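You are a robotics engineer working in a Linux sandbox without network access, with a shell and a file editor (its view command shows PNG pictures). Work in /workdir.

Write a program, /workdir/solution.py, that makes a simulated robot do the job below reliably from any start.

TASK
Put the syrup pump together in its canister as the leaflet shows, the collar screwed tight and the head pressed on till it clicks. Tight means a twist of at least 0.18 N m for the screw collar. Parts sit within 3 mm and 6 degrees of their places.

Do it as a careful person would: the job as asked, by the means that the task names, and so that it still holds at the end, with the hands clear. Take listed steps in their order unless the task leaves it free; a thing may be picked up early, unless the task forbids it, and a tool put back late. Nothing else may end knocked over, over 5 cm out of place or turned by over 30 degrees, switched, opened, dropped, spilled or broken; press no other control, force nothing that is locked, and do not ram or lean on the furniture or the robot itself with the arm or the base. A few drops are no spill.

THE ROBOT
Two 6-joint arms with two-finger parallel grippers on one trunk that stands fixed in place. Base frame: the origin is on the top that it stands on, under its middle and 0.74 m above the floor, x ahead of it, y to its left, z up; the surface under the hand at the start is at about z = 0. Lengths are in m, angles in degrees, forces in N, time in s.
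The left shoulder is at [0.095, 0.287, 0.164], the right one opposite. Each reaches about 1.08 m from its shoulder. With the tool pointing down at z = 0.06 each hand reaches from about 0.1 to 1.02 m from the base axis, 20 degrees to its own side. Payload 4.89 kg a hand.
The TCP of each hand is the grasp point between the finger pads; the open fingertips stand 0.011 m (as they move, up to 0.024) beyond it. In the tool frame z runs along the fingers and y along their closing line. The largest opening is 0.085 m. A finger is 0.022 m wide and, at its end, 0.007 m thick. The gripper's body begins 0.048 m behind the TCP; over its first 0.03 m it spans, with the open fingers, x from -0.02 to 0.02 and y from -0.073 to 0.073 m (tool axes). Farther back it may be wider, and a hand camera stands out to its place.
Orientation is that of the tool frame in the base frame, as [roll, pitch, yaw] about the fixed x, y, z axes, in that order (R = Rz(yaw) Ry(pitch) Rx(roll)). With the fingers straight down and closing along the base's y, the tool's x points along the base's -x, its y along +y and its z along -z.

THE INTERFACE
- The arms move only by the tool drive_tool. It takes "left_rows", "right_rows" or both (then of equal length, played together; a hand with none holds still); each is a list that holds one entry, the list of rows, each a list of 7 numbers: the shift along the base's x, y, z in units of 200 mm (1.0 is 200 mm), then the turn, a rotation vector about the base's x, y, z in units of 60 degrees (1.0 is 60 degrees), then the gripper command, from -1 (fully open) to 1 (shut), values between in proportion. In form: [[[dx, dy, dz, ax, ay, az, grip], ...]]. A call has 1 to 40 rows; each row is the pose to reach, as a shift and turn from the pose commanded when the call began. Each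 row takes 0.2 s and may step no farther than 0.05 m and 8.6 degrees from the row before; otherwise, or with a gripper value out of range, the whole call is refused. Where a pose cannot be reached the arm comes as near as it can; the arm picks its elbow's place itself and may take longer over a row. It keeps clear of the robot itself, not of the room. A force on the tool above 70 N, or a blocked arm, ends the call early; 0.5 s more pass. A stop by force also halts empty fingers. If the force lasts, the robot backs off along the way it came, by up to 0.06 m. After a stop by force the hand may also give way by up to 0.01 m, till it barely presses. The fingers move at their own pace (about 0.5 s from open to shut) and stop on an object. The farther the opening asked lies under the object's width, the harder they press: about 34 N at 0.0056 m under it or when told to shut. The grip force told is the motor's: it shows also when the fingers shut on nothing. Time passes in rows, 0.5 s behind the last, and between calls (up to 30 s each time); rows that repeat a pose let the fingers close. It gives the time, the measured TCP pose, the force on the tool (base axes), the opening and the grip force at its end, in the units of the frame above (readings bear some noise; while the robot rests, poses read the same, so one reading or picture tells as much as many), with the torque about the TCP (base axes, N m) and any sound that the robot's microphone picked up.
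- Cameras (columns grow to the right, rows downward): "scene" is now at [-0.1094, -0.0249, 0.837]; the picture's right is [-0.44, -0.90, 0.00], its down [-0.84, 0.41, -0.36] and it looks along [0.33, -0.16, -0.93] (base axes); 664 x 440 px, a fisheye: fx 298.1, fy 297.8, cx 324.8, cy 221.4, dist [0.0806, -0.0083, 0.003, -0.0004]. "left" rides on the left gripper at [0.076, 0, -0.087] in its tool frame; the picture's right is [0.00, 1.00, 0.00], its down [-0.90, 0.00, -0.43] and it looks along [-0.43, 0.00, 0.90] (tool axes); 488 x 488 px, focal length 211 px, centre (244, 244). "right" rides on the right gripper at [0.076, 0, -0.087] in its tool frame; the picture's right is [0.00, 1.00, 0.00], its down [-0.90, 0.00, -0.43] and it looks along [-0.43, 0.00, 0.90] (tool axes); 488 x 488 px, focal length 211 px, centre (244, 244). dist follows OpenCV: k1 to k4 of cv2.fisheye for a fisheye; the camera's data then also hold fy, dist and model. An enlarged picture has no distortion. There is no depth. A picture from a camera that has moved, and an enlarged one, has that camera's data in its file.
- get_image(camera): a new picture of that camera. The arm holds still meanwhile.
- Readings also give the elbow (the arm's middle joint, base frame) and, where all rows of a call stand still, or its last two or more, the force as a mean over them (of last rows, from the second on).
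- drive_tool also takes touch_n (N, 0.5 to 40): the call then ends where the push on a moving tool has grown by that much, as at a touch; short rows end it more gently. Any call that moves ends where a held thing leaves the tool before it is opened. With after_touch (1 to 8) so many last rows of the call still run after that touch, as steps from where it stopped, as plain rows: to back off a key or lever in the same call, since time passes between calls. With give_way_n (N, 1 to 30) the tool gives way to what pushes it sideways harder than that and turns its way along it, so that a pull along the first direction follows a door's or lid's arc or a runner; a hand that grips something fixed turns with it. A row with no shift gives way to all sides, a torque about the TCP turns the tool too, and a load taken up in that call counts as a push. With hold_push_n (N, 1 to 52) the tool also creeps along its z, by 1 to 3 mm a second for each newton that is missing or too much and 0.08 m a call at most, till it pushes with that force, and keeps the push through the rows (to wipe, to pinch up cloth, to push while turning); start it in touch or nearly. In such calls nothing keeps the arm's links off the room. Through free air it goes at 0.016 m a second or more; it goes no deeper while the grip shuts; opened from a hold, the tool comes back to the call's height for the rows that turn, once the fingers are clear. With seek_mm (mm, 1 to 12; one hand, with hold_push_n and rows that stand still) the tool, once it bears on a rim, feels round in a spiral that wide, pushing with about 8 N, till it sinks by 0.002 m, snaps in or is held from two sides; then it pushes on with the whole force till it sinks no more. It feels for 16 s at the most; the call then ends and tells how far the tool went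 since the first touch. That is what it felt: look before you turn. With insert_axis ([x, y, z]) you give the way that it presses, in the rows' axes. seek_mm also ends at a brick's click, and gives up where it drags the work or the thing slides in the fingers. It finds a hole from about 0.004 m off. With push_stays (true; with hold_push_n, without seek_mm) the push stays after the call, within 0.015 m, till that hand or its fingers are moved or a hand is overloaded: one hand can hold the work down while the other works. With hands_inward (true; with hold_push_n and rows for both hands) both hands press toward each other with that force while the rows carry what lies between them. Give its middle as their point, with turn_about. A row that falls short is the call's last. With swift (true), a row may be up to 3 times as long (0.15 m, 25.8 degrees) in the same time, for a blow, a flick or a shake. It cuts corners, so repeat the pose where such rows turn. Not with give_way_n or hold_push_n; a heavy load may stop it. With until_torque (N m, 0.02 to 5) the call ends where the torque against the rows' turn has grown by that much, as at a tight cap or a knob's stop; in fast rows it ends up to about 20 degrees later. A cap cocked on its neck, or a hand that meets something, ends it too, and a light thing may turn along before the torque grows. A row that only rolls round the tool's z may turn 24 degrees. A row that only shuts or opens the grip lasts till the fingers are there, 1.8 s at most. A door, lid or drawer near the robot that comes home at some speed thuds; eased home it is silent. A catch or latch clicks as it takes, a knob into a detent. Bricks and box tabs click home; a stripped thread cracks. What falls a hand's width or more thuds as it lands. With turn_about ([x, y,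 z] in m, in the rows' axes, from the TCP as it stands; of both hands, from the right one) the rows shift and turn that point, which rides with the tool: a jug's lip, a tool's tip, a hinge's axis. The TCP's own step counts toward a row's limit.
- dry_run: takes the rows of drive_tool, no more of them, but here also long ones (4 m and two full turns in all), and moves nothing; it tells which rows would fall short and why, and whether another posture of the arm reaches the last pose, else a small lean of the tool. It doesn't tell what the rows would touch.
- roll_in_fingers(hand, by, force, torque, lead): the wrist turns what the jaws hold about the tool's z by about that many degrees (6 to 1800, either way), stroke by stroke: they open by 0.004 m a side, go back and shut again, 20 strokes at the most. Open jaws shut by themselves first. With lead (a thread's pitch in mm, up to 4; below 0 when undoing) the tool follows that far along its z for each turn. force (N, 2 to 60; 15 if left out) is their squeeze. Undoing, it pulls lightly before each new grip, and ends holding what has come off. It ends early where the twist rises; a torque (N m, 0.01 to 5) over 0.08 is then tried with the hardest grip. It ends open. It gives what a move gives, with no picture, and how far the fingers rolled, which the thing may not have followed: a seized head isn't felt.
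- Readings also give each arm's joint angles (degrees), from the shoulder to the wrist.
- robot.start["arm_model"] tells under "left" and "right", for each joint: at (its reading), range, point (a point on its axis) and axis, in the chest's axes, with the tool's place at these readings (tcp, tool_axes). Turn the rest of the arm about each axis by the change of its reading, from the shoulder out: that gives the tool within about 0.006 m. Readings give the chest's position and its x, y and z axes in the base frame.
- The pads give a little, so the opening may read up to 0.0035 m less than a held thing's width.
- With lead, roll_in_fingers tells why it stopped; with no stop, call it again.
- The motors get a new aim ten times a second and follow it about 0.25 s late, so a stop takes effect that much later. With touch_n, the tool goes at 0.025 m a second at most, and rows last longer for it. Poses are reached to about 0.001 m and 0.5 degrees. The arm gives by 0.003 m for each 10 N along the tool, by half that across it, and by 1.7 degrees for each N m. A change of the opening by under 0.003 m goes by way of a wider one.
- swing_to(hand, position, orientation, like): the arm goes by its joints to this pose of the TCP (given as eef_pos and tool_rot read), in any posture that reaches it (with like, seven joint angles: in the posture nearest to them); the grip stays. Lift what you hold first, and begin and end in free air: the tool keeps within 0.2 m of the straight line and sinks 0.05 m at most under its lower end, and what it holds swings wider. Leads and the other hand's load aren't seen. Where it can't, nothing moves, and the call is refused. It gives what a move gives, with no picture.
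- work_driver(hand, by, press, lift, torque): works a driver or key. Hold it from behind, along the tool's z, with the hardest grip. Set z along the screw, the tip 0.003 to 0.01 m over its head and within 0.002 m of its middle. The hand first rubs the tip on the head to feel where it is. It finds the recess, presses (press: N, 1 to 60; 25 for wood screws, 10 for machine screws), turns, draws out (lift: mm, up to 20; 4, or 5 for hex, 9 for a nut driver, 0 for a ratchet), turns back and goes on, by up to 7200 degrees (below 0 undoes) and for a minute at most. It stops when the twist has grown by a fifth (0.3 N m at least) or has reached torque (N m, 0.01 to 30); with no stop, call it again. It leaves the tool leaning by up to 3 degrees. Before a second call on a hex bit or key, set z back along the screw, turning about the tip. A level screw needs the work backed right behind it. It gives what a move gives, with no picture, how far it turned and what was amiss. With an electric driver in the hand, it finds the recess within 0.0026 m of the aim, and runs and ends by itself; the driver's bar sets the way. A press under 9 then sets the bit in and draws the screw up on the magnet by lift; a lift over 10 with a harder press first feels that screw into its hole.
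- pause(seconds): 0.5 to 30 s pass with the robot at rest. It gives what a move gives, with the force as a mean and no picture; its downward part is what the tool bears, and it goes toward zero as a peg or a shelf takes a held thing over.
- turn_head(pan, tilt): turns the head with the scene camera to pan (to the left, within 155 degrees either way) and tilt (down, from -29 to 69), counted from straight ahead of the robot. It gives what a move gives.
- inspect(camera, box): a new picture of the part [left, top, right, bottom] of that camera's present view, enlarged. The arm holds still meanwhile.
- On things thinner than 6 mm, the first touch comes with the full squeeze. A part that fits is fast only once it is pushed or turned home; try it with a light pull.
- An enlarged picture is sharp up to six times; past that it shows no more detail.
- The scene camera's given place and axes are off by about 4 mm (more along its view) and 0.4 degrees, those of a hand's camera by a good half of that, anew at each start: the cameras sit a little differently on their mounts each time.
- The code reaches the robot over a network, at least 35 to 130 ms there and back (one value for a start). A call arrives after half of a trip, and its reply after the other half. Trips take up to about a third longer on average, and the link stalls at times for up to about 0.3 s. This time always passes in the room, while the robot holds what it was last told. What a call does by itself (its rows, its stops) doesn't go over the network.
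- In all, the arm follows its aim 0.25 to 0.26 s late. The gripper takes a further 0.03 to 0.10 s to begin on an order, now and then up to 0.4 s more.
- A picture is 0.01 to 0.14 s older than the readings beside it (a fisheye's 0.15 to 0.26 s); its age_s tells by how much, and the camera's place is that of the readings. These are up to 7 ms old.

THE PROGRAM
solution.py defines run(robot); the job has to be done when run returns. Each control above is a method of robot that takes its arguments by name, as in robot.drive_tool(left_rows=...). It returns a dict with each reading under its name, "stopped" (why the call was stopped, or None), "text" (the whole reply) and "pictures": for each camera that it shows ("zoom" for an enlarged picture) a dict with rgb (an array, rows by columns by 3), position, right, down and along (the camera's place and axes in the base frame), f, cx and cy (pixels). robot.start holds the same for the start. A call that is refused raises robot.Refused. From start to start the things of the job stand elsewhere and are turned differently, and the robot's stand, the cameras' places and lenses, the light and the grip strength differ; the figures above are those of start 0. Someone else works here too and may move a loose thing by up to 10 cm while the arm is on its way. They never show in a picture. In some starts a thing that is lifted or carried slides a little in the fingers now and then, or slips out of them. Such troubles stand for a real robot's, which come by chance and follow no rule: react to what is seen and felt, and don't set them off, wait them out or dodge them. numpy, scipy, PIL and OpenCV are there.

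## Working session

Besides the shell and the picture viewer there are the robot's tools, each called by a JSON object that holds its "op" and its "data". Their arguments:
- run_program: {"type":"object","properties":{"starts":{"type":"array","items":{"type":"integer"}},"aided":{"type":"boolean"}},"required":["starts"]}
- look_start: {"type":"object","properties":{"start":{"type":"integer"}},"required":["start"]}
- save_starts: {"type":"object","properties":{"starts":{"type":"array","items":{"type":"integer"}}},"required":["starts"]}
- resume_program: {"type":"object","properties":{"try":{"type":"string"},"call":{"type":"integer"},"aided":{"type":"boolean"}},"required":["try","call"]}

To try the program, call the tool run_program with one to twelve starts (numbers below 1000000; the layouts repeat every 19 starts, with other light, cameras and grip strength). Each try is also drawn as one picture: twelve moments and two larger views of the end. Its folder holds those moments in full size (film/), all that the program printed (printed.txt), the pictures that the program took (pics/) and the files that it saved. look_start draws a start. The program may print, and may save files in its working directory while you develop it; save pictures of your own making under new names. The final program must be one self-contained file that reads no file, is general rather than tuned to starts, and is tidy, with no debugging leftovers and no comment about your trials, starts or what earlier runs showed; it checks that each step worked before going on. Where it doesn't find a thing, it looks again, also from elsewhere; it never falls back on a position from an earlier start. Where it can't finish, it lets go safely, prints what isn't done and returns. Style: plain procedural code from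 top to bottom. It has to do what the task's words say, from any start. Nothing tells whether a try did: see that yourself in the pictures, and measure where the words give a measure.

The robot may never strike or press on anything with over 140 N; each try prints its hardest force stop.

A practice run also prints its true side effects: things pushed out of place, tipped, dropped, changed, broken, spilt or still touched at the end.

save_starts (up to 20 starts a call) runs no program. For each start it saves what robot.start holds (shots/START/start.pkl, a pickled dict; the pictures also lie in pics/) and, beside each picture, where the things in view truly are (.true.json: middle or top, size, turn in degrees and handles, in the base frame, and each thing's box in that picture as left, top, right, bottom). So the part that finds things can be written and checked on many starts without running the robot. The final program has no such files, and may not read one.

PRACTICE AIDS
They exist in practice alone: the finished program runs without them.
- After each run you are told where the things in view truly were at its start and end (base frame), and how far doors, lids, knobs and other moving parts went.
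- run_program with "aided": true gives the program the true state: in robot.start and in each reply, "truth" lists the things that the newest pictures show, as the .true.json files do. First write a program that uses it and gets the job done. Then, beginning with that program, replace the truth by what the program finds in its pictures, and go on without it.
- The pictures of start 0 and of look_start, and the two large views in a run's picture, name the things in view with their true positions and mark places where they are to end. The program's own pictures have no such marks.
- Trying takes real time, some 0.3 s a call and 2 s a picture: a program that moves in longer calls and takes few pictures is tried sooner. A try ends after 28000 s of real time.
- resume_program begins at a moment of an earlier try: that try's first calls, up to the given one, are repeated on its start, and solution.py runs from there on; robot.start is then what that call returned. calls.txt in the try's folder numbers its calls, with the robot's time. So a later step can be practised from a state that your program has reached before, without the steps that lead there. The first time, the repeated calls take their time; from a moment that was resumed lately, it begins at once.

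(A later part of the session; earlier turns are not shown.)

View /tmp/a.png

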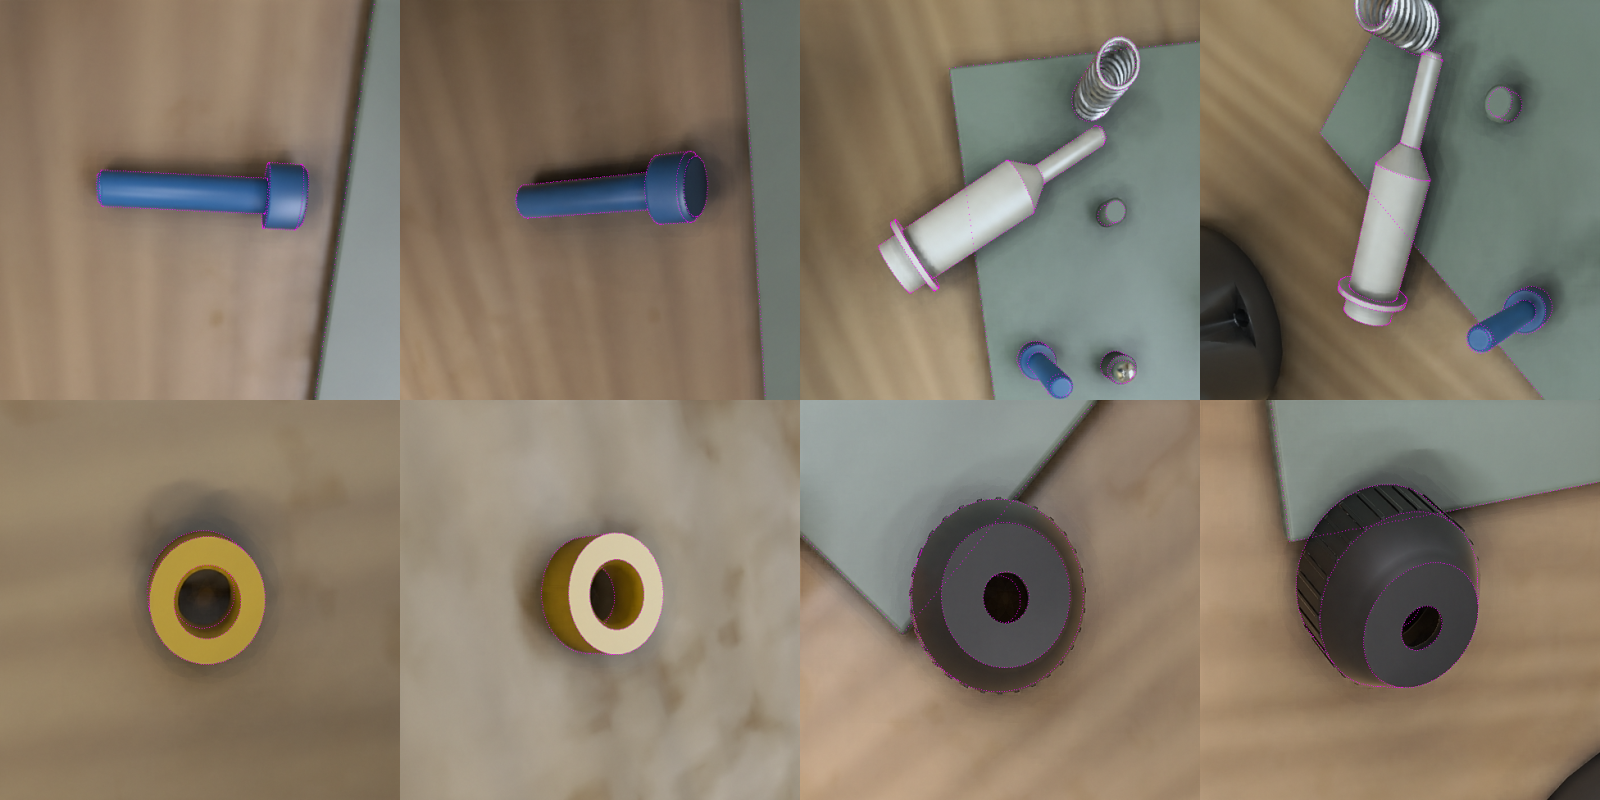

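```bash
cd /workdir && wc -l src/*.py && cat src/a_base.py src/b_solid.py
```

```text
   65 src/a_base.py
   94 src/b_solid.py
   88 src/c_shapes.py
  109 src/d_arm.py
   87 src/dev_hooks.py
  109 src/dev_phys.py
   30 src/dev_tools.py
  189 src/e_move.py
  120 src/f_see.py
  110 src/g_fit.py
  210 src/h_find.py
  195 src/i_survey.py
  242 src/j_grip.py
  204 src/k_build.py
 1852 total
Head: 'heard: snap' at ~13-15N, head bottom z .198 (top .227); plunger doesn't compress; fingers slide on head at ~30N. Ring r12 seat .162-.176. Joint6 range +-175. 011_start0 call 310 = head hovering.
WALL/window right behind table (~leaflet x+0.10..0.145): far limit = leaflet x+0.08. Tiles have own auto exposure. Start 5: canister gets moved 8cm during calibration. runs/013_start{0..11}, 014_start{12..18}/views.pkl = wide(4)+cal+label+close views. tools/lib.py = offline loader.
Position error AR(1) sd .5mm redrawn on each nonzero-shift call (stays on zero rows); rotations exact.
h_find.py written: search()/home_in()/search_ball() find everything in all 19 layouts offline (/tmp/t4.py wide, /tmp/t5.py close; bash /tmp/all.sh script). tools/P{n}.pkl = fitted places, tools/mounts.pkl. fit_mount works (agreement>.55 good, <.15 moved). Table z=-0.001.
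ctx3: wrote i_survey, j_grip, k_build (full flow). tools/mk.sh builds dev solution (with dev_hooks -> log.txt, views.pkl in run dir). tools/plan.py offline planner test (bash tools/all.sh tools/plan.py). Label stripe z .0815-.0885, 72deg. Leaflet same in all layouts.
"""Puts the syrup pump together in its canister: barrel, ball, spring, plunger, collar, ring, head."""

from functools import lru_cache
from types import SimpleNamespace

import cv2
import numpy as np
from scipy.sparse.csgraph import dijkstra
from scipy.spatial.distance import cdist
from scipy.spatial.transform import Rotation

UP = np.array([0.0, 0.0, 1.0])
SIDE = {"left": 1.0, "right": -1.0}
OTHER = {"left": "right", "right": "left"}
POINT_DOWN = np.diag([-1.0, 1.0, -1.0])


# ---------------------------------------------------------------- poses (4 x 4 matrices)

def unit(v):
    v = np.asarray(v, float)
    return v / np.maximum(np.linalg.norm(v, axis=-1, keepdims=True), 1e-12)


def turn(axis, degrees):
    return Rotation.from_rotvec(unit(axis) * np.radians(degrees)[..., None]).as_matrix()


def turn_onto(a, b):
    return Rotation.align_vectors([unit(b)], [unit(a)])[0].as_matrix()


def pose(rotation=np.eye(3), position=(0, 0, 0)):
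    out = np.zeros(np.broadcast_shapes(np.shape(rotation)[:-2], np.shape(position)[:-1]) + (4, 4))
    out[..., :3, :3], out[..., :3, 3], out[..., 3, 3] = rotation, position, 1
    return out


def shifted(place, shift):
    return pose(position=shift) @ place


def backed(tool, distance):
    """A tool pose drawn back along its fingers."""
    return tool @ pose(position=-np.multiply.outer(distance, UP))


def apply(place, points):
    shift = place[:3, 3] if place.ndim == 2 else place[:, None, :3, 3]
    return np.asarray(points) @ np.swapaxes(place[..., :3, :3], -1, -2) + shift


def rotation_between(a, b):
    """The rotation vector, in degrees about the base axes, that turns pose a into pose b."""
    return Rotation.from_matrix(b[..., :3, :3] @ np.swapaxes(a[..., :3, :3], -1, -2)).as_rotvec(degrees=True)


def angle_between(a, b):
    return np.degrees(np.arccos(np.clip((unit(a) * unit(b)).sum(-1), -1, 1)))


def across(axis):
    """Two unit vectors square to the axis and to each other."""
    first = unit(np.cross(axis, UP if abs(axis[2]) < 0.9 else [1.0, 0, 0]))
    return first, np.cross(axis, first)


# ---------------------------------------------------------------- solids
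# A rod is a row (end, end, radius, radius, bore); a box is the rows (middle, three axes, half sizes).

def lathe(*rows):
    """Rods along z from rows of (from, to, first radius, last radius, bore radius) in mm."""
    return np.array([[0, 0, a, 0, 0, b, r0, r1, bore] for a, b, r0, r1, bore in rows]) / 1000


def placed_rods(place, rods):
    return np.hstack([apply(place, rods[:, :3]), apply(place, rods[:, 3:6]), rods[:, 6:]])


def box(middle, half, rotation=np.eye(3)):
    return np.vstack([middle, rotation.T, half])[None]


def placed_boxes(place, boxes):
    return np.concatenate([apply(place, boxes[:, :1]), boxes[:, 1:4] @ place[:3, :3].T, boxes[:, 4:]], axis=1)


def rod_distance(points, rods):
    span = rods[:, 3:6] - rods[:, :3]
    length, axis = np.linalg.norm(span, axis=1), unit(span)
    height = points @ axis.T - (rods[:, :3] * axis).sum(1)
    off = np.sqrt(np.maximum(cdist(points, rods[:, :3], "sqeuclidean") - height ** 2, 0))
    widening = rods[:, 7] - rods[:, 6]
    share = np.clip((height * length + (off - rods[:, 6]) * widening) / (length ** 2 + widening ** 2), 0, 1)
    to_wall = np.hypot(height - share * length, off - rods[:, 6] - share * widening)
    to_end = np.maximum(-height, height - length)
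    within = off < rods[:, 6] + np.clip(height / length, 0, 1) * widening
    return np.where(within, np.maximum(to_end, -to_wall), to_wall).min(1, initial=1.0)


def box_distance(points, boxes):
    out = np.ones(len(points))
    for one in boxes:
        over = np.abs((points - one[0]) @ one[1:4].T) - one[4]
        out = np.minimum(out, np.linalg.norm(np.maximum(over, 0), axis=1) + np.minimum(over.max(1), 0))
    return out


def boxes_hide(points, eye, boxes, grow=0.0):
    """Which points have a box between them and the eye."""
    hidden = np.zeros(len(points), bool)
    for one in boxes:
        start, way = (points - one[0]) @ one[1:4].T, (eye - points) @ one[1:4].T + 1e-12
        ends = np.stack([(-one[4] - grow - start) / way, (one[4] + grow - start) / way])
        hidden |= np.maximum(ends.min(0).max(1), 0) < np.minimum(ends.max(0).min(1), 1)
    return hidden


def rods_hide(points, eye, rods, grow=0.0):
    """Which points have a rod between them and the eye."""
    span = rods[:, 3:6] - rods[:, :3]
    length, axis = np.linalg.norm(span, axis=1), unit(span)
    start, way = points[:, None] - rods[:, :3], (eye - points)[:, None]
    h0, dh = (start * axis).sum(-1), (way * axis).sum(-1) + 1e-12
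    ends = np.stack([(-grow - h0) / dh, (length + grow - h0) / dh])
    near, far = np.maximum(ends.min(0), 0), np.minimum(ends.max(0), 1)
    p, dp = start - h0[..., None] * axis, way - dh[..., None] * axis
    slope = (rods[:, 7] - rods[:, 6]) / length
    r, dr = rods[:, 6] + grow + slope * h0, slope * dh
    closest = -((p * dp).sum(-1) - r * dr) / ((dp * dp).sum(-1) - dr * dr + 1e-15)
    s = np.stack([near, far, np.clip(closest, near, far)])
    off = np.linalg.norm(p + s[..., None] * dp, axis=-1)
    return ((near < far) & (off < r + s * dr).any(0) & (off > rods[:, 8] - grow).any(0)).any(1)


def rod_outline(rods, eye, spacing):
    """Points and tangents of the rims and side lines of rods that show from the eye."""
    points, tangents = [], []
    for rod in rods:
        a, b, (r0, r1, bore) = rod[:3], rod[3:6], rod[6:]
        length, axis = np.linalg.norm(b - a), unit(b - a)
        u, v = across(axis)
        for centre, radius in ((a, r0), (b, r1), (a, bore), (b, bore)):
            angles = np.linspace(0, 2 * np.pi, int(2 * np.pi * radius / spacing), endpoint=False)[:, None]
            points.append(centre + radius * (np.cos(angles) * u + np.sin(angles) * v))
            tangents.append(np.cos(angles) * v - np.sin(angles) * u)
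        height = (eye - a) @ axis
        aside = eye - a - height * axis
        cosine = (r0 + (r1 - r0) * height / length) / (np.linalg.norm(aside) + 1e-9)
        for sign in (-1, 1) if abs(cosine) < 1 else ():
            out = cosine * unit(aside) + sign * np.sqrt(1 - cosine ** 2) * np.cross(axis, unit(aside))
            line = b + r1 * out - a - r0 * out
            count = int(np.linalg.norm(np.cross(line, unit(eye - a))) / spacing + 0.5)
            points.append(a + r0 * out + (np.arange(count)[:, None] + 0.5) / max(count, 1) * line)
            tangents.append(np.tile(unit(line), (count, 1)))
    points, tangents = np.vstack(points), np.vstack(tangents)
    _, first = np.unique(np.round(points, 6), axis=0, return_index=True)
    shown = first[~rods_hide(points[first], eye, rods, -5e-5)]
    return points[shown], tangents[shown]
```

```bash
cd /workdir && cat src/c_shapes.py src/d_arm.py
```

```text
# ---------------------------------------------------------------- the things of the job
# Each stands on its own origin with z up. The canister's label and the head's spout face along x.

NO_RODS, NO_BOXES = np.zeros((0, 9)), np.zeros((0, 5, 3))
TABLE, BALL_RADIUS, BOARD_TOP = -0.001, 0.007, 0.008
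TEE = np.array([-0.04, -0.06, 0.02])


def post(x, y, top, radius, bore=0):
    return np.array([[x, y, 1000 * BOARD_TOP, x, y, top, radius, radius, bore]]) / 1000


def pipe(radius, *points):
    return np.array([[*a, *b, radius, radius, 0] for a, b in zip(points, points[1:])]) / 1000


RODS = {
    "canister": lathe((0, 12, 69.5, 69.5, 0), (12, 112, 55, 55, 0), (112, 126.6, 55, 21.3, 0), (126.6, 143, 21.3, 21.3, 16.65)),
    "barrel": lathe((0, 2, 3.3, 5, 0), (2, 38, 5, 5, 0), (38, 50, 5, 14.5, 0), (50, 115, 14.5, 14.5, 0),
                    (115, 118, 20.5, 20.5, 0), (118, 130, 14.5, 14.5, 12.4)),
    "ball": lathe((0, 4, 3, 7, 0), (4, 10, 7, 7, 0), (10, 14, 7, 3, 0)),
    "spring": lathe((0, 42, 10, 10, 8)),
    "plunger": lathe((0, 2, 9.4, 11, 0), (2, 14, 11, 11, 0), (14, 74.7, 6, 6, 0), (74.7, 76, 6, 4.6, 0)),
    "collar": lathe((0, 19, 26.7, 26.7, 23.1), (19, 33, 26.7, 19, 6.7)),
    "ring": lathe((0, 14, 13, 13, 7.5)),
    "head": np.vstack([lathe((0, 12.3, 10.9, 10.9, 7.1), (12.3, 25.3, 16, 17.8, 0), (25.3, 29, 17.8, 14.4, 0)),
                       pipe(4.3, (15, 0, 20.3), (64, 0, 18), (69, 0, 12.2), (71.5, 0, 6))]),
    "tube board": np.vstack([post(60, -50, 83, 19, 15), post(60, 40, 20, 15, 11.6), post(-40, 30, 22, 5.5),
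                             post(-40, -60, 22, 9)]),
    "pin board": np.vstack([post(30, -40, 20, 10), post(30, -40, 34, 5)]),
    "leaflet": NO_RODS,
}
PLATE = box([0, 0, BOARD_TOP / 2], [0.12, 0.11, BOARD_TOP / 2])
BOXES = {
    "tube board": PLATE,
    "pin board": np.vstack([PLATE, box([-0.021, -0.04, 0.019], [0.003, 0.01, 0.011])]),
    "leaflet": np.vstack([box([-0.024, 0, 0.133], [0.153, 0.21, 0.002], turn([0, 1, 0], -60)),
                          box([0.074, 0, 0.133], [0.135, 0.21, 0.002], turn([0, 1, 0], 80)),
                          box([0.02, 0, 0.06], [0.05, 0.21, 0.06])]),
}
# The leaflet's order, with the height of each part's foot in the finished pump.
SEAT = {"canister": 0.0, "barrel": 0.028, "ball": 0.078, "spring": 0.092, "plunger": 0.134, "collar": 0.1295,
        "ring": 0.162, "head": 0.198}


def height_of(name):
    return RODS[name][:, [2, 5]].max(initial=0)


def middle_of(name, place):
    return apply(place, [0, 0, height_of(name) / 2])


def pump_top(cell):
    """The part that stands highest in the pump so far, and the middle of its top."""
    name = max(cell.built, key=lambda part: SEAT[part] + height_of(part))
    return name, apply(cell.places[name], height_of(name) * UP)


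def seat_of(cell, name):
    return shifted(cell.places["canister"], SEAT[name] * UP)


def solids(places, but=()):
    """The rods and boxes of the things at these places."""
    names = [name for name in places if name not in but]
    return (np.vstack([MAST] + [placed_rods(places[name], RODS[name]) for name in names]),
            np.vstack([NO_BOXES] + [placed_boxes(places[name], BOXES[name]) for name in names if name in BOXES]))


def load_spheres(name, place):
    spheres = []
    for rod in placed_rods(place, RODS[name]):
        count = int(np.linalg.norm(rod[3:6] - rod[:3]) / 0.012) + 1
        spheres += [[*(rod[:3] + (rod[3:6] - rod[:3]) * (k + 0.5) / count), max(rod[6:8])] for k in range(count)]
    return np.array(spheres)


def load_rims(name):
    """Points round the rims of a thing."""
    angles = np.radians(np.arange(0, 360, 15))[:, None]
    rims = []
    for rod in RODS[name]:
        u, v = across(unit(rod[3:6] - rod[:3]))
        rims += [centre + radius * (np.cos(angles) * u + np.sin(angles) * v) for centre, radius in ((rod[:3], rod[6]), (rod[3:6], rod[7]))]
    return np.vstack(rims)


# ---------------------------------------------------------------- the robot's body

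SHOULDER = np.array([0.06, 0.42, 0.164])
UPPER_ARM, FOREARM, WRIST_ASIDE, WRIST_AHEAD, TOOL_LENGTH = 0.425, 0.392, 0.134, 0.1, 0.2421
JOINT_LOW = np.array([-100, -80, 10, -60, 16, -171])
JOINT_HIGH = np.array([100, 100, 161, 265, 164, 171])
MAST = np.array([[-0.02, 0, 0, -0.14, 0, 0.95, 0.06, 0.09, 0], [0, 0, 0, 0, 0, 0.12, 0.058, 0.058, 0],
                 [0.06, 0.42, 0, 0.06, 0.42, 0.05, 0.078, 0.064, 0], [0.06, -0.42, 0, 0.06, -0.42, 0.05, 0.078, 0.064, 0]])


def mirrored(hand, poses):
    """The right arm is the left one's mirror image."""
    flip = np.diag([1, SIDE[hand], 1, 1])
    return flip @ poses @ flip


def arm_chain(hand, joints):
    """Tool poses, and the links as rows of spheres (x, y, z, radius), for rows of six joint angles."""
    joints = np.atleast_2d(joints)
    swing = turn(UP, -joints[:, 0])
    inward = -swing[:, :, 1]
    shoulder = np.tile(SHOULDER, (len(joints), 1))
    elbow = shoulder + UPPER_ARM * (swing @ turn([0, 1, 0], joints[:, 1]))[:, :, 2]
    wrist = elbow + FOREARM * (swing @ turn([0, 1, 0], joints[:, 1] + joints[:, 2]))[:, :, 2]
    pitch = swing @ turn([0, 1, 0], joints[:, 1] + joints[:, 2] - joints[:, 3])
    corner = wrist + WRIST_ASIDE * inward
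    centre = corner + WRIST_AHEAD * pitch[:, :, 0]
    rotation = pitch @ turn([1, 0, 0], joints[:, 4] - 90) @ turn(UP, joints[:, 5]) @ POINT_DOWN
    links = [(shoulder - 0.11 * UP, shoulder + 0.02 * UP, 0.068, 4),
             (shoulder + 0.05 * inward, shoulder + 0.16 * inward, 0.066, 4),
             (shoulder + 0.138 * inward, elbow + 0.138 * inward, 0.054, 12),
             (elbow + 0.16 * inward, elbow, 0.064, 5),
             (elbow + 0.007 * inward, wrist + 0.007 * inward, 0.042, 12),
             (wrist - 0.015 * inward, corner, 0.044, 5),
             (corner - 0.015 * pitch[:, :, 0], centre + 0.01 * pitch[:, :, 0], 0.044, 5),
             (centre - 0.02 * rotation[:, :, 2], centre + 0.08 * rotation[:, :, 2], 0.044, 4)]
    spheres = [np.insert(np.linspace(a, b, count, axis=1) * [1, SIDE[hand], 1], 3, radius, axis=2)
               for a, b, radius, count in links]
    return mirrored(hand, pose(rotation, centre + TOOL_LENGTH * rotation[:, :, 2])), spheres


def joints_for(hand, poses):
    """Joint angles that reach tool poses with the elbow up; NaN where there are none."""
    poses = mirrored(hand, np.reshape(poses, (-1, 4, 4)))
    centre = poses[:, :3, 3] - TOOL_LENGTH * poses[:, :3, 2] - SHOULDER
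    aside = WRIST_ASIDE / np.hypot(centre[:, 0], centre[:, 1])
    heading = np.degrees(np.arctan2(centre[:, 1], centre[:, 0]) + np.arcsin(np.minimum(aside, 1)))
    back = turn(UP, -heading)
    centre, rotation = (back @ centre[..., None])[..., 0], back @ poses[:, :3, :3] @ POINT_DOWN
    pitch = np.arctan2(rotation[:, 0, 2], rotation[:, 2, 2])
    lean = -np.arcsin(np.clip(rotation[:, 1, 2], -1, 1))
    roll = np.arctan2(rotation[:, 1, 0], rotation[:, 1, 1])
    out, high = centre[:, 0] - WRIST_AHEAD * np.cos(pitch), centre[:, 2] + WRIST_AHEAD * np.sin(pitch)
    bend = np.arccos(np.clip((out ** 2 + high ** 2 - UPPER_ARM ** 2 - FOREARM ** 2) / (2 * UPPER_ARM * FOREARM), -1, 1))
    lift = np.arctan2(out, high) - np.arctan2(FOREARM * np.sin(bend), UPPER_ARM + FOREARM * np.cos(bend))
    joints = np.column_stack([-heading, np.degrees([lift, bend, lift + bend - pitch, lean + np.pi / 2, roll]).T])
    joints[(aside > 0.93) | (joints < JOINT_LOW).any(1) | (joints > JOINT_HIGH).any(1)] = np.nan
    return joints


def fingertip(opening):
    """How far the fingertips stand beyond the TCP; they swing forward as they shut."""
    return np.sqrt(0.0575 ** 2 - (opening / 2 - 0.0057) ** 2) - 0.033


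def finger_links(opening):
    """Each link of the fingers as (end, end, half width, half thickness) in the tool frame."""
    y, z = opening / 2, fingertip(opening)
    knuckle = (0.056 + 0.08 * opening, -0.063 - 0.28 * opening)
    links = [((y + 0.0037, z - 0.0037), (y + 0.0037, z - 0.036), 0.011, 0.0037),
             ((y + 0.0085, z - 0.0115), (y + 0.0085, z - 0.04), 0.009, 0.0052),
             ((y + 0.0075, z - 0.0445), (y + 0.0255, z - 0.051), 0.014, 0.0065),
             ((y + 0.0255, z - 0.051), knuckle, 0.014, 0.0065),
             (knuckle, (0.03, -0.0835), 0.014, 0.007),
             ((y + 0.0075, z - 0.0445), (0.0132, -0.0775), 0.0195, 0.0065)]
    return [(np.array([0, side * a[0], a[1]]), np.array([0, side * b[0], b[1]]), wide, thick)
            for side in (-1, 1) for a, b, wide, thick in links]


@lru_cache(maxsize=None)
def hand_spheres(opening):
    spheres = [[0, 0, -0.13, 0.042], [0.083, 0, -0.1, 0.026], [0.055, 0, -0.112, 0.018]]
    for side in (-1, 1):
        spheres += [[0, side * 0.008, -0.098, 0.04], [0, side * 0.012, -0.07, 0.022],
                    [-0.042, side * 0.015, -0.088, 0.02], [-0.042, side * 0.015, -0.108, 0.02]]
    for a, b, wide, thick in finger_links(opening):
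        for x in np.linspace(0.7 * thick - wide, wide - 0.7 * thick, int(1.2 * wide / thick) + 1):
            spheres += [[x, *point[1:], thick] for point in np.linspace(a, b, int(np.linalg.norm(b - a) / 0.008) + 2)]
    return np.array(spheres)


def hand_boxes(opening):
    boxes = [box([-0.01, 0, -0.115], [0.048, 0.04, 0.038]), box([0, 0, -0.07], [0.02, 0.035, 0.02]),
             box([0.085, 0, -0.107], [0.018, 0.018, 0.011], turn([0, 1, 0], -25))]
    for a, b, wide, thick in finger_links(opening):
        axes = np.column_stack([[1, 0, 0], np.cross(unit(b - a), [1, 0, 0]), unit(b - a)])
        boxes.append(box((a + b) / 2, [wide, thick, np.linalg.norm(b - a) / 2 + thick], axes))
    return np.vstack(boxes)


def carried_spheres(poses, spheres):
    centres = spheres[:, :3] @ np.swapaxes(poses[:, :3, :3], 1, 2) + poses[:, None, :3, 3]
    return np.concatenate([centres, np.broadcast_to(spheres[:, 3:], centres.shape[:2] + (1,))], axis=2)


def sphere_gap(a, b):
    return (cdist(a[:, :3], b[:, :3]) - a[:, 3:] - b[:, 3]).min()
```

```bash
cd /workdir && cat src/e_move.py src/f_see.py
```

```text
# ---------------------------------------------------------------- moving

FULL_OPENING = 0.085
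JOINT_WEIGHT = np.array([1.5, 1.5, 1.2, 0.8, 0.8, 0.5])
SELF_MARGIN = 0.01
PARKED = {hand: pose(POINT_DOWN, [0.42, 0.55 * side, 0.42]) for hand, side in SIDE.items()}


def call(cell, control, **arguments):
    """Use a control of the robot, keep its readings and notice a part that has left the fingers."""
    try:
        reply = getattr(cell.robot, control)(**arguments)
    except cell.robot.Refused as refusal:
        raise RuntimeError(f"{control} was refused: {refusal}") from refusal
    cell.readings.update(reply)
    for hand in list(cell.held):
        if cell.readings[hand + "_width"] < cell.held_width[hand] - 0.005:
            raise RuntimeError(f"the {cell.held.pop(hand)[0]} slipped out of the fingers")
    return reply


def tool_pose(cell, hand):
    rotation = Rotation.from_euler("xyz", cell.readings[hand + "_tool_rot"], degrees=True).as_matrix()
    return pose(rotation, cell.readings[hand + "_eef_pos"])


def joints_now(cell, hand):
    return np.delete(cell.readings[hand + "_joint angles"], 2)


def opening_now(cell, hand):
    return round(cell.readings[hand + "_width"], 3)


def hand_and_load(cell, hand):
    spheres = hand_spheres(opening_now(cell, hand))
    return np.vstack([spheres, load_spheres(*cell.held[hand])]) if hand in cell.held else spheres


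def body_spheres(hand, joints, at_hand):
    poses, links = arm_chain(hand, joints)
    return np.concatenate(links + [carried_spheres(poses, at_hand)], axis=1)[0]


def room_gap(cell, spheres, but=()):
    """The least gap to the table, the things on it and whatever lies behind the leaflet, for each row of spheres."""
    rods, boxes = solids(cell.places, but)
    points = spheres[..., :3].reshape(-1, 3)
    gaps = np.min([rod_distance(points, rods), box_distance(points, boxes), points[:, 2], cell.far - points[:, 0]], axis=0)
    return (gaps.reshape(spheres.shape[:2]) - spheres[..., 3]).min(1)


def arm_gap(cell, hand, joints, at_hand, other=None):
    """The least gap of the arm's links to the room, and of the arm and its hand to the rest of the robot."""
    if np.isnan(joints).any():
        return -1.0
    poses, links = arm_chain(hand, joints)
    ends = carried_spheres(poses, at_hand)
    gap = room_gap(cell, np.concatenate(links[2:], axis=1)).min() + SELF_MARGIN
    for k, end in enumerate(ends):
        trunk, forearm = np.vstack([link[k] for link in links[:3]]), links[4][k]
        wrist = np.vstack([link[k] for link in links[5:]])
        gap = min(gap, sphere_gap(np.vstack([wrist, end]), trunk), sphere_gap(end, forearm))
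        if other is not None:
            gap = min(gap, sphere_gap(np.vstack([trunk, links[3][k], forearm, wrist, end]), other))
    return gap - SELF_MARGIN


def other_arm(cell, hand):
    return body_spheres(OTHER[hand], joints_now(cell, OTHER[hand]), hand_and_load(cell, OTHER[hand]))


def parked_arm(hand):
    return body_spheres(hand, joints_for(hand, PARKED[hand]), hand_spheres(FULL_OPENING))


def near_pump(cell, spheres):
    """Whether a sphere is where the pump might stand if someone has moved it."""
    if "canister" not in cell.places:
        return False
    away, radii = spheres[..., :3] - pump_top(cell)[1], spheres[..., 3]
    return ((np.linalg.norm(away[..., :2], axis=-1) - radii < 0.16) & (away[..., 2] - radii < 0.01)).any()


def free_gap(cell, hand, joints, at_hand, other):
    """The least gap of the arm and its hand to anything; near the pump it counts as narrow."""
    gap = arm_gap(cell, hand, joints, at_hand, other)
    if gap < 0:
        return gap
    spheres = carried_spheres(arm_chain(hand, joints)[0], at_hand)
    return min(gap, room_gap(cell, spheres).min(), 0.017 if near_pump(cell, spheres) else 1)


def find_route(cell, hand, goal):
    """Joint waypoints to the goal through free air: the shortest way in a small, lazily checked road map."""
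    at_hand, other = hand_and_load(cell, hand), other_arm(cell, hand)
    ends = np.clip([joints_now(cell, hand), goal], JOINT_LOW + 0.01, JOINT_HIGH - 0.01)
    random = np.random.default_rng(0)
    raised = [joints_for(hand, shifted(arm_chain(hand, ends)[0], lift * UP)) for lift in (0.05, 0.12, 0.22)]
    between = ends[0] + random.uniform(0, 1, (70, 1)) * (ends[1] - ends[0])
    between += random.normal([0, -10, -15, -25, 0, 0], [20, 15, 20, 25, 20, 30], between.shape)
    nodes = np.vstack([ends, *raised, np.clip(between, JOINT_LOW, JOINT_HIGH)])
    gaps = np.array([free_gap(cell, hand, node, at_hand, other) for node in nodes])
    keep = (gaps > 0.02) | (np.arange(len(nodes)) < 2)
    nodes, gaps = nodes[keep], gaps[keep]
    cost, checked = cdist(nodes * JOINT_WEIGHT, nodes * JOINT_WEIGHT) + 15, set()
    for _ in range(250):
        lengths, before = dijkstra(cost, indices=1, return_predecessors=True)
        if np.isinf(lengths[0]):
            break
        route = [0]
        while route[-1] != 1:
            route.append(before[route[-1]])
        for a, b in sorted(set(zip(route, route[1:])) - checked):
            steps = np.linspace(nodes[a], nodes[b], int(np.linalg.norm((nodes[b] - nodes[a]) * JOINT_WEIGHT) / 3) + 2)
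            same_posture = np.abs(joints_for(hand, arm_chain(hand, steps)[0]) - steps)[1:].max() < 1
            if not same_posture or free_gap(cell, hand, steps, at_hand, other) < min(0.022, gaps[a], gaps[b]) - 0.002:
                cost[a, b] = cost[b, a] = np.inf
                break
            checked.add((a, b))
        else:
            return nodes[route]
    raise RuntimeError(f"no free way for the {hand} arm")


def drive(cell, hand, poses, **options):
    """One call of drive_tool through these poses; the grip stays as last asked."""
    start, poses = tool_pose(cell, hand), np.reshape(poses, (-1, 4, 4))
    rows = np.column_stack([(poses[:, :3, 3] - start[:3, 3]) / 0.2, rotation_between(start, poses) / 60,
                            np.full(len(poses), 1 - 2 * cell.asked[hand] / FULL_OPENING)])
    reply = call(cell, "drive_tool", **{hand + "_rows": [rows.tolist()]}, **options)
    if "out of reach" in reply["text"]:
        raise RuntimeError(f"the {hand} arm fell short of a pose")
    return reply


def set_opening(cell, hand, opening):
    cell.asked[hand] = float(np.clip(opening, 0, FULL_OPENING))
    drive(cell, hand, tool_pose(cell, hand))
    return cell.readings[hand + "_width"]


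def eased(count):
    """Shares of a way in about this many steps, with a gentle start and end."""
    steps = np.concatenate([[0.3, 0.7], np.ones(max(int(np.ceil(count)) - 2, 0)), [0.7, 0.3]])
    return np.cumsum(steps) / steps.sum()


def straight_poses(start, goal, shares):
    turns = Rotation.from_rotvec(np.outer(shares, rotation_between(start, goal)), degrees=True).as_matrix()
    return pose(turns @ start[:3, :3], start[:3, 3] + np.outer(shares, goal[:3, 3] - start[:3, 3]))


def glide(cell, hand, goal, step=0.02, **options):
    start = tool_pose(cell, hand)
    count = max(np.linalg.norm(goal[:3, 3] - start[:3, 3]) / step, np.linalg.norm(rotation_between(start, goal)) / 5)
    return drive(cell, hand, straight_poses(start, goal, eased(min(count, 38))), **options)


def settle(cell, hand, goal, point=(0, 0, 0), within=0.0004):
    """Nudge the tool until this point of its frame is where the goal puts it."""
    for _ in range(6):
        now = tool_pose(cell, hand)
        error = apply(goal, point) - apply(now, point)
        if np.linalg.norm(error * [1, 1, 0.5]) < within:
            break
        drive(cell, hand, shifted(now, 0.8 * error))


def travel(cell, hand, goal):
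    """Go to a tool pose by a planned way."""
    joints = joints_for(hand, goal)[0]
    if np.isnan(joints).any():
        raise RuntimeError(f"a pose is out of the {hand} arm's reach")
    route = find_route(cell, hand, joints)
    fine = np.vstack([np.linspace(a, b, 60) for a, b in zip(route, route[1:])])
    poses = arm_chain(hand, fine)[0]
    rows = np.max([np.linalg.norm(np.diff(poses[:, :3, 3], axis=0), axis=1) / 0.035,
                   np.linalg.norm(rotation_between(poses[:-1], poses[1:]), axis=1) / 6,
                   np.abs(np.diff(fine, axis=0)).max(1) / 8], axis=0)
    rows = np.concatenate([[0], np.cumsum(rows)])
    at = eased(rows[-1]) * rows[-1]
    poses = arm_chain(hand, np.column_stack([np.interp(at, rows, column) for column in fine.T]))[0]
    for part in np.array_split(poses, -(-len(poses) // 24)):
        stopped = drive(cell, hand, part)["stopped"]
        if stopped:
            raise RuntimeError(f"the {hand} arm was stopped on its way: {stopped}")


# ---------------------------------------------------------------- pictures

def camera_pose(picture):
    axes = Rotation.from_matrix(np.column_stack([picture["right"], picture["down"], picture["along"]]))
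    return pose(axes.as_matrix(), picture["position"])


def robot_solids(cell, hands, camera):
    """The rods and boxes of these arms that may stand before a camera."""
    rods, boxes = [], []
    for hand in hands:
        rods += [[*link[0, 0, :3], *link[0, -1], link[0, 0, 3], 0] for link in arm_chain(hand, joints_now(cell, hand))[1]]
        own = hand_boxes(opening_now(cell, hand))
        boxes.append(placed_boxes(tool_pose(cell, hand), np.delete(own, 2, axis=0) if hand == camera else own))
    rods = np.array(rods)
    caps = unit(rods[:, 3:6] - rods[:, :3]) * rods[:, 6:7] * 0.8
    rods[:, :6] += np.hstack([-caps, caps])
    return rods, np.vstack(boxes)


def all_but(cell, *names):
    """The solids of all other things, the held ones too."""
    carried = {name: tool_pose(cell, hand) @ in_hand for hand, (name, in_hand) in cell.held.items()}
    return solids({**cell.places, **carried}, names)


def make_view(cell, camera, picture, depth):
    """A picture with its corrected camera pose and what of the robot may stand in it."""
    given = camera_pose(picture)
    return {"camera": camera, "given": given, "eye": given @ cell.mount_error[camera], "f": picture["f"],
            "centre": np.array([picture["cx"], picture["cy"]]) - 0.5, "rgb": picture["rgb"].astype(np.float32),
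            "robot": robot_solids(cell, SIDE, camera), "pixels per mm": picture["f"] / depth / 1000}


def eye_pose(cell, hand, tool):
    return tool @ cell.mount[hand] @ cell.mount_error[hand]


def look(cell, hand, point, size):
    """An enlarged picture of that hand's camera, about this wide at the point."""
    lens = cell.robot.start["pictures"][hand]
    local = apply(np.linalg.inv(eye_pose(cell, hand, tool_pose(cell, hand))), point)
    depth, full = max(local[2], 0.02), min(lens["rgb"].shape[:2])
    side = int(np.clip(lens["f"] * size * np.linalg.norm(local) / depth ** 2, full / 6 + 1, full))
    corner = np.clip([lens["cx"], lens["cy"]] + lens["f"] * local[:2] / depth - side / 2, 0, full - side).astype(int)
    reply = call(cell, "inspect", camera=hand, box=[*corner.tolist(), *(corner + side).tolist()])
    return make_view(cell, hand, reply["pictures"]["zoom"], depth)


def joined(tiles, axis):
    """Tiles put side by side, their exposures matched at the seams."""
    gains = [1.0]
    for a, b in zip(tiles, tiles[1:]):
        gains.append(gains[-1] * np.median((a.take(-1, axis) + 1.0) / (b.take(0, axis) + 1.0)))
    return np.concatenate([tile * np.float32(gain / np.mean(gains)) for tile, gain in zip(tiles, gains)], axis)


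def look_wide(cell, hand):
    """All that a hand's camera sees past its fingers, joined from six enlarged pictures."""
    side = cell.robot.start["pictures"][hand]["rgb"].shape[1] // 3
    tiles = [[call(cell, "inspect", camera=hand, box=[x, y, x + side, y + side])["pictures"]["zoom"]
              for y in (0, side)] for x in (0, side, 2 * side)]
    rgb = joined([joined([tile["rgb"] for tile in column], 0) for column in tiles], 1)
    return make_view(cell, hand, {**tiles[0][0], "rgb": rgb}, tiles[0][0]["position"][2])


def project(view, points):
    local = (np.asarray(points) - view["eye"][:3, 3]) @ view["eye"][:3, :3]
    return view["centre"] + view["f"] * local[..., :2] / np.maximum(local[..., 2:], 1e-6)


def sample(image, pixels):
    flat = np.clip(pixels, -9999, 9999).reshape(len(pixels), -1, 2).astype(np.float32)
    out = cv2.remap(image, flat, None, cv2.INTER_LINEAR, borderMode=cv2.BORDER_REPLICATE)
    return out.reshape(pixels.shape[:-1] + image.shape[2:])


def shows(view, points, others, grow=0.001):
    """Which points lie in the picture with neither the robot nor the other solids before them."""
    pixels, eye = project(view, points), view["eye"][:3, 3]
    shown = ((pixels > 3) & (pixels < np.array(view["rgb"].shape[1::-1]) - 4)).all(-1)
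    for (rods, boxes), margin in ((view["robot"], grow), (others, -0.001)):
        shown[shown] = ~(rods_hide(points[shown], eye, rods, margin) | boxes_hide(points[shown], eye, boxes, margin))
    return shown


def pixel_size(view, point):
    return max((point - view["eye"][:3, 3]) @ view["eye"][:3, 2], 0.02) / view["f"]


def vantages(cell, hand, point, distances, leans):
    """Reachable tool poses whose camera looks at the point along the tool's z, nearest first, with their joints."""
    grid = np.meshgrid(distances, leans, np.arange(0, 360, 20), np.arange(0, 360, 30), indexing="ij")
    distance, lean, bearing, roll = [values.ravel() for values in grid]
    rotation = turn(UP, bearing) @ turn([0, 1, 0], lean) @ turn(UP, roll) @ POINT_DOWN
    poses = pose(rotation, point - distance[:, None] * rotation[:, :, 2] - rotation @ cell.mount[hand][:3, 3])
    joints = joints_for(hand, poses)
    cost = np.linalg.norm((joints - joints_now(cell, hand)) * JOINT_WEIGHT, axis=1)
    cost += 1500 * np.abs(distance - distances[0]) + 3 * np.abs(lean - leans[0])
    order = np.argsort(cost)[:np.isfinite(cost).sum()]
    return poses[order], joints[order]


def go_to_see(cell, hand, points, distances, leans, but=(), suits=None, other=None):
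    """Bring a hand's camera to where it has a free sight of the points; tells whether there is such a place."""
    points = np.atleast_2d(points)
    rods, boxes = map(np.vstack, zip(solids(cell.places, but), robot_solids(cell, [OTHER[hand]], hand)))
    at_hand = hand_and_load(cell, hand)
    other = other_arm(cell, hand) if other is None else np.vstack([other, other_arm(cell, hand)])
    choices = [one for one in zip(*vantages(cell, hand, points.mean(0), distances, leans)) if not suits or suits(one[0])]
    for most, least in ((2, 1), (1, 0.7), (0.7, 0.3)):
        for goal, joints in choices:
            eye = eye_pose(cell, hand, goal)[:3, 3]
            seen = 1 - np.mean(rods_hide(points, eye, rods) | boxes_hide(points, eye, boxes))
            if most > seen >= least and free_gap(cell, hand, joints, at_hand, other) > 0.025:
                travel(cell, hand, goal)
                return True
    return False
```

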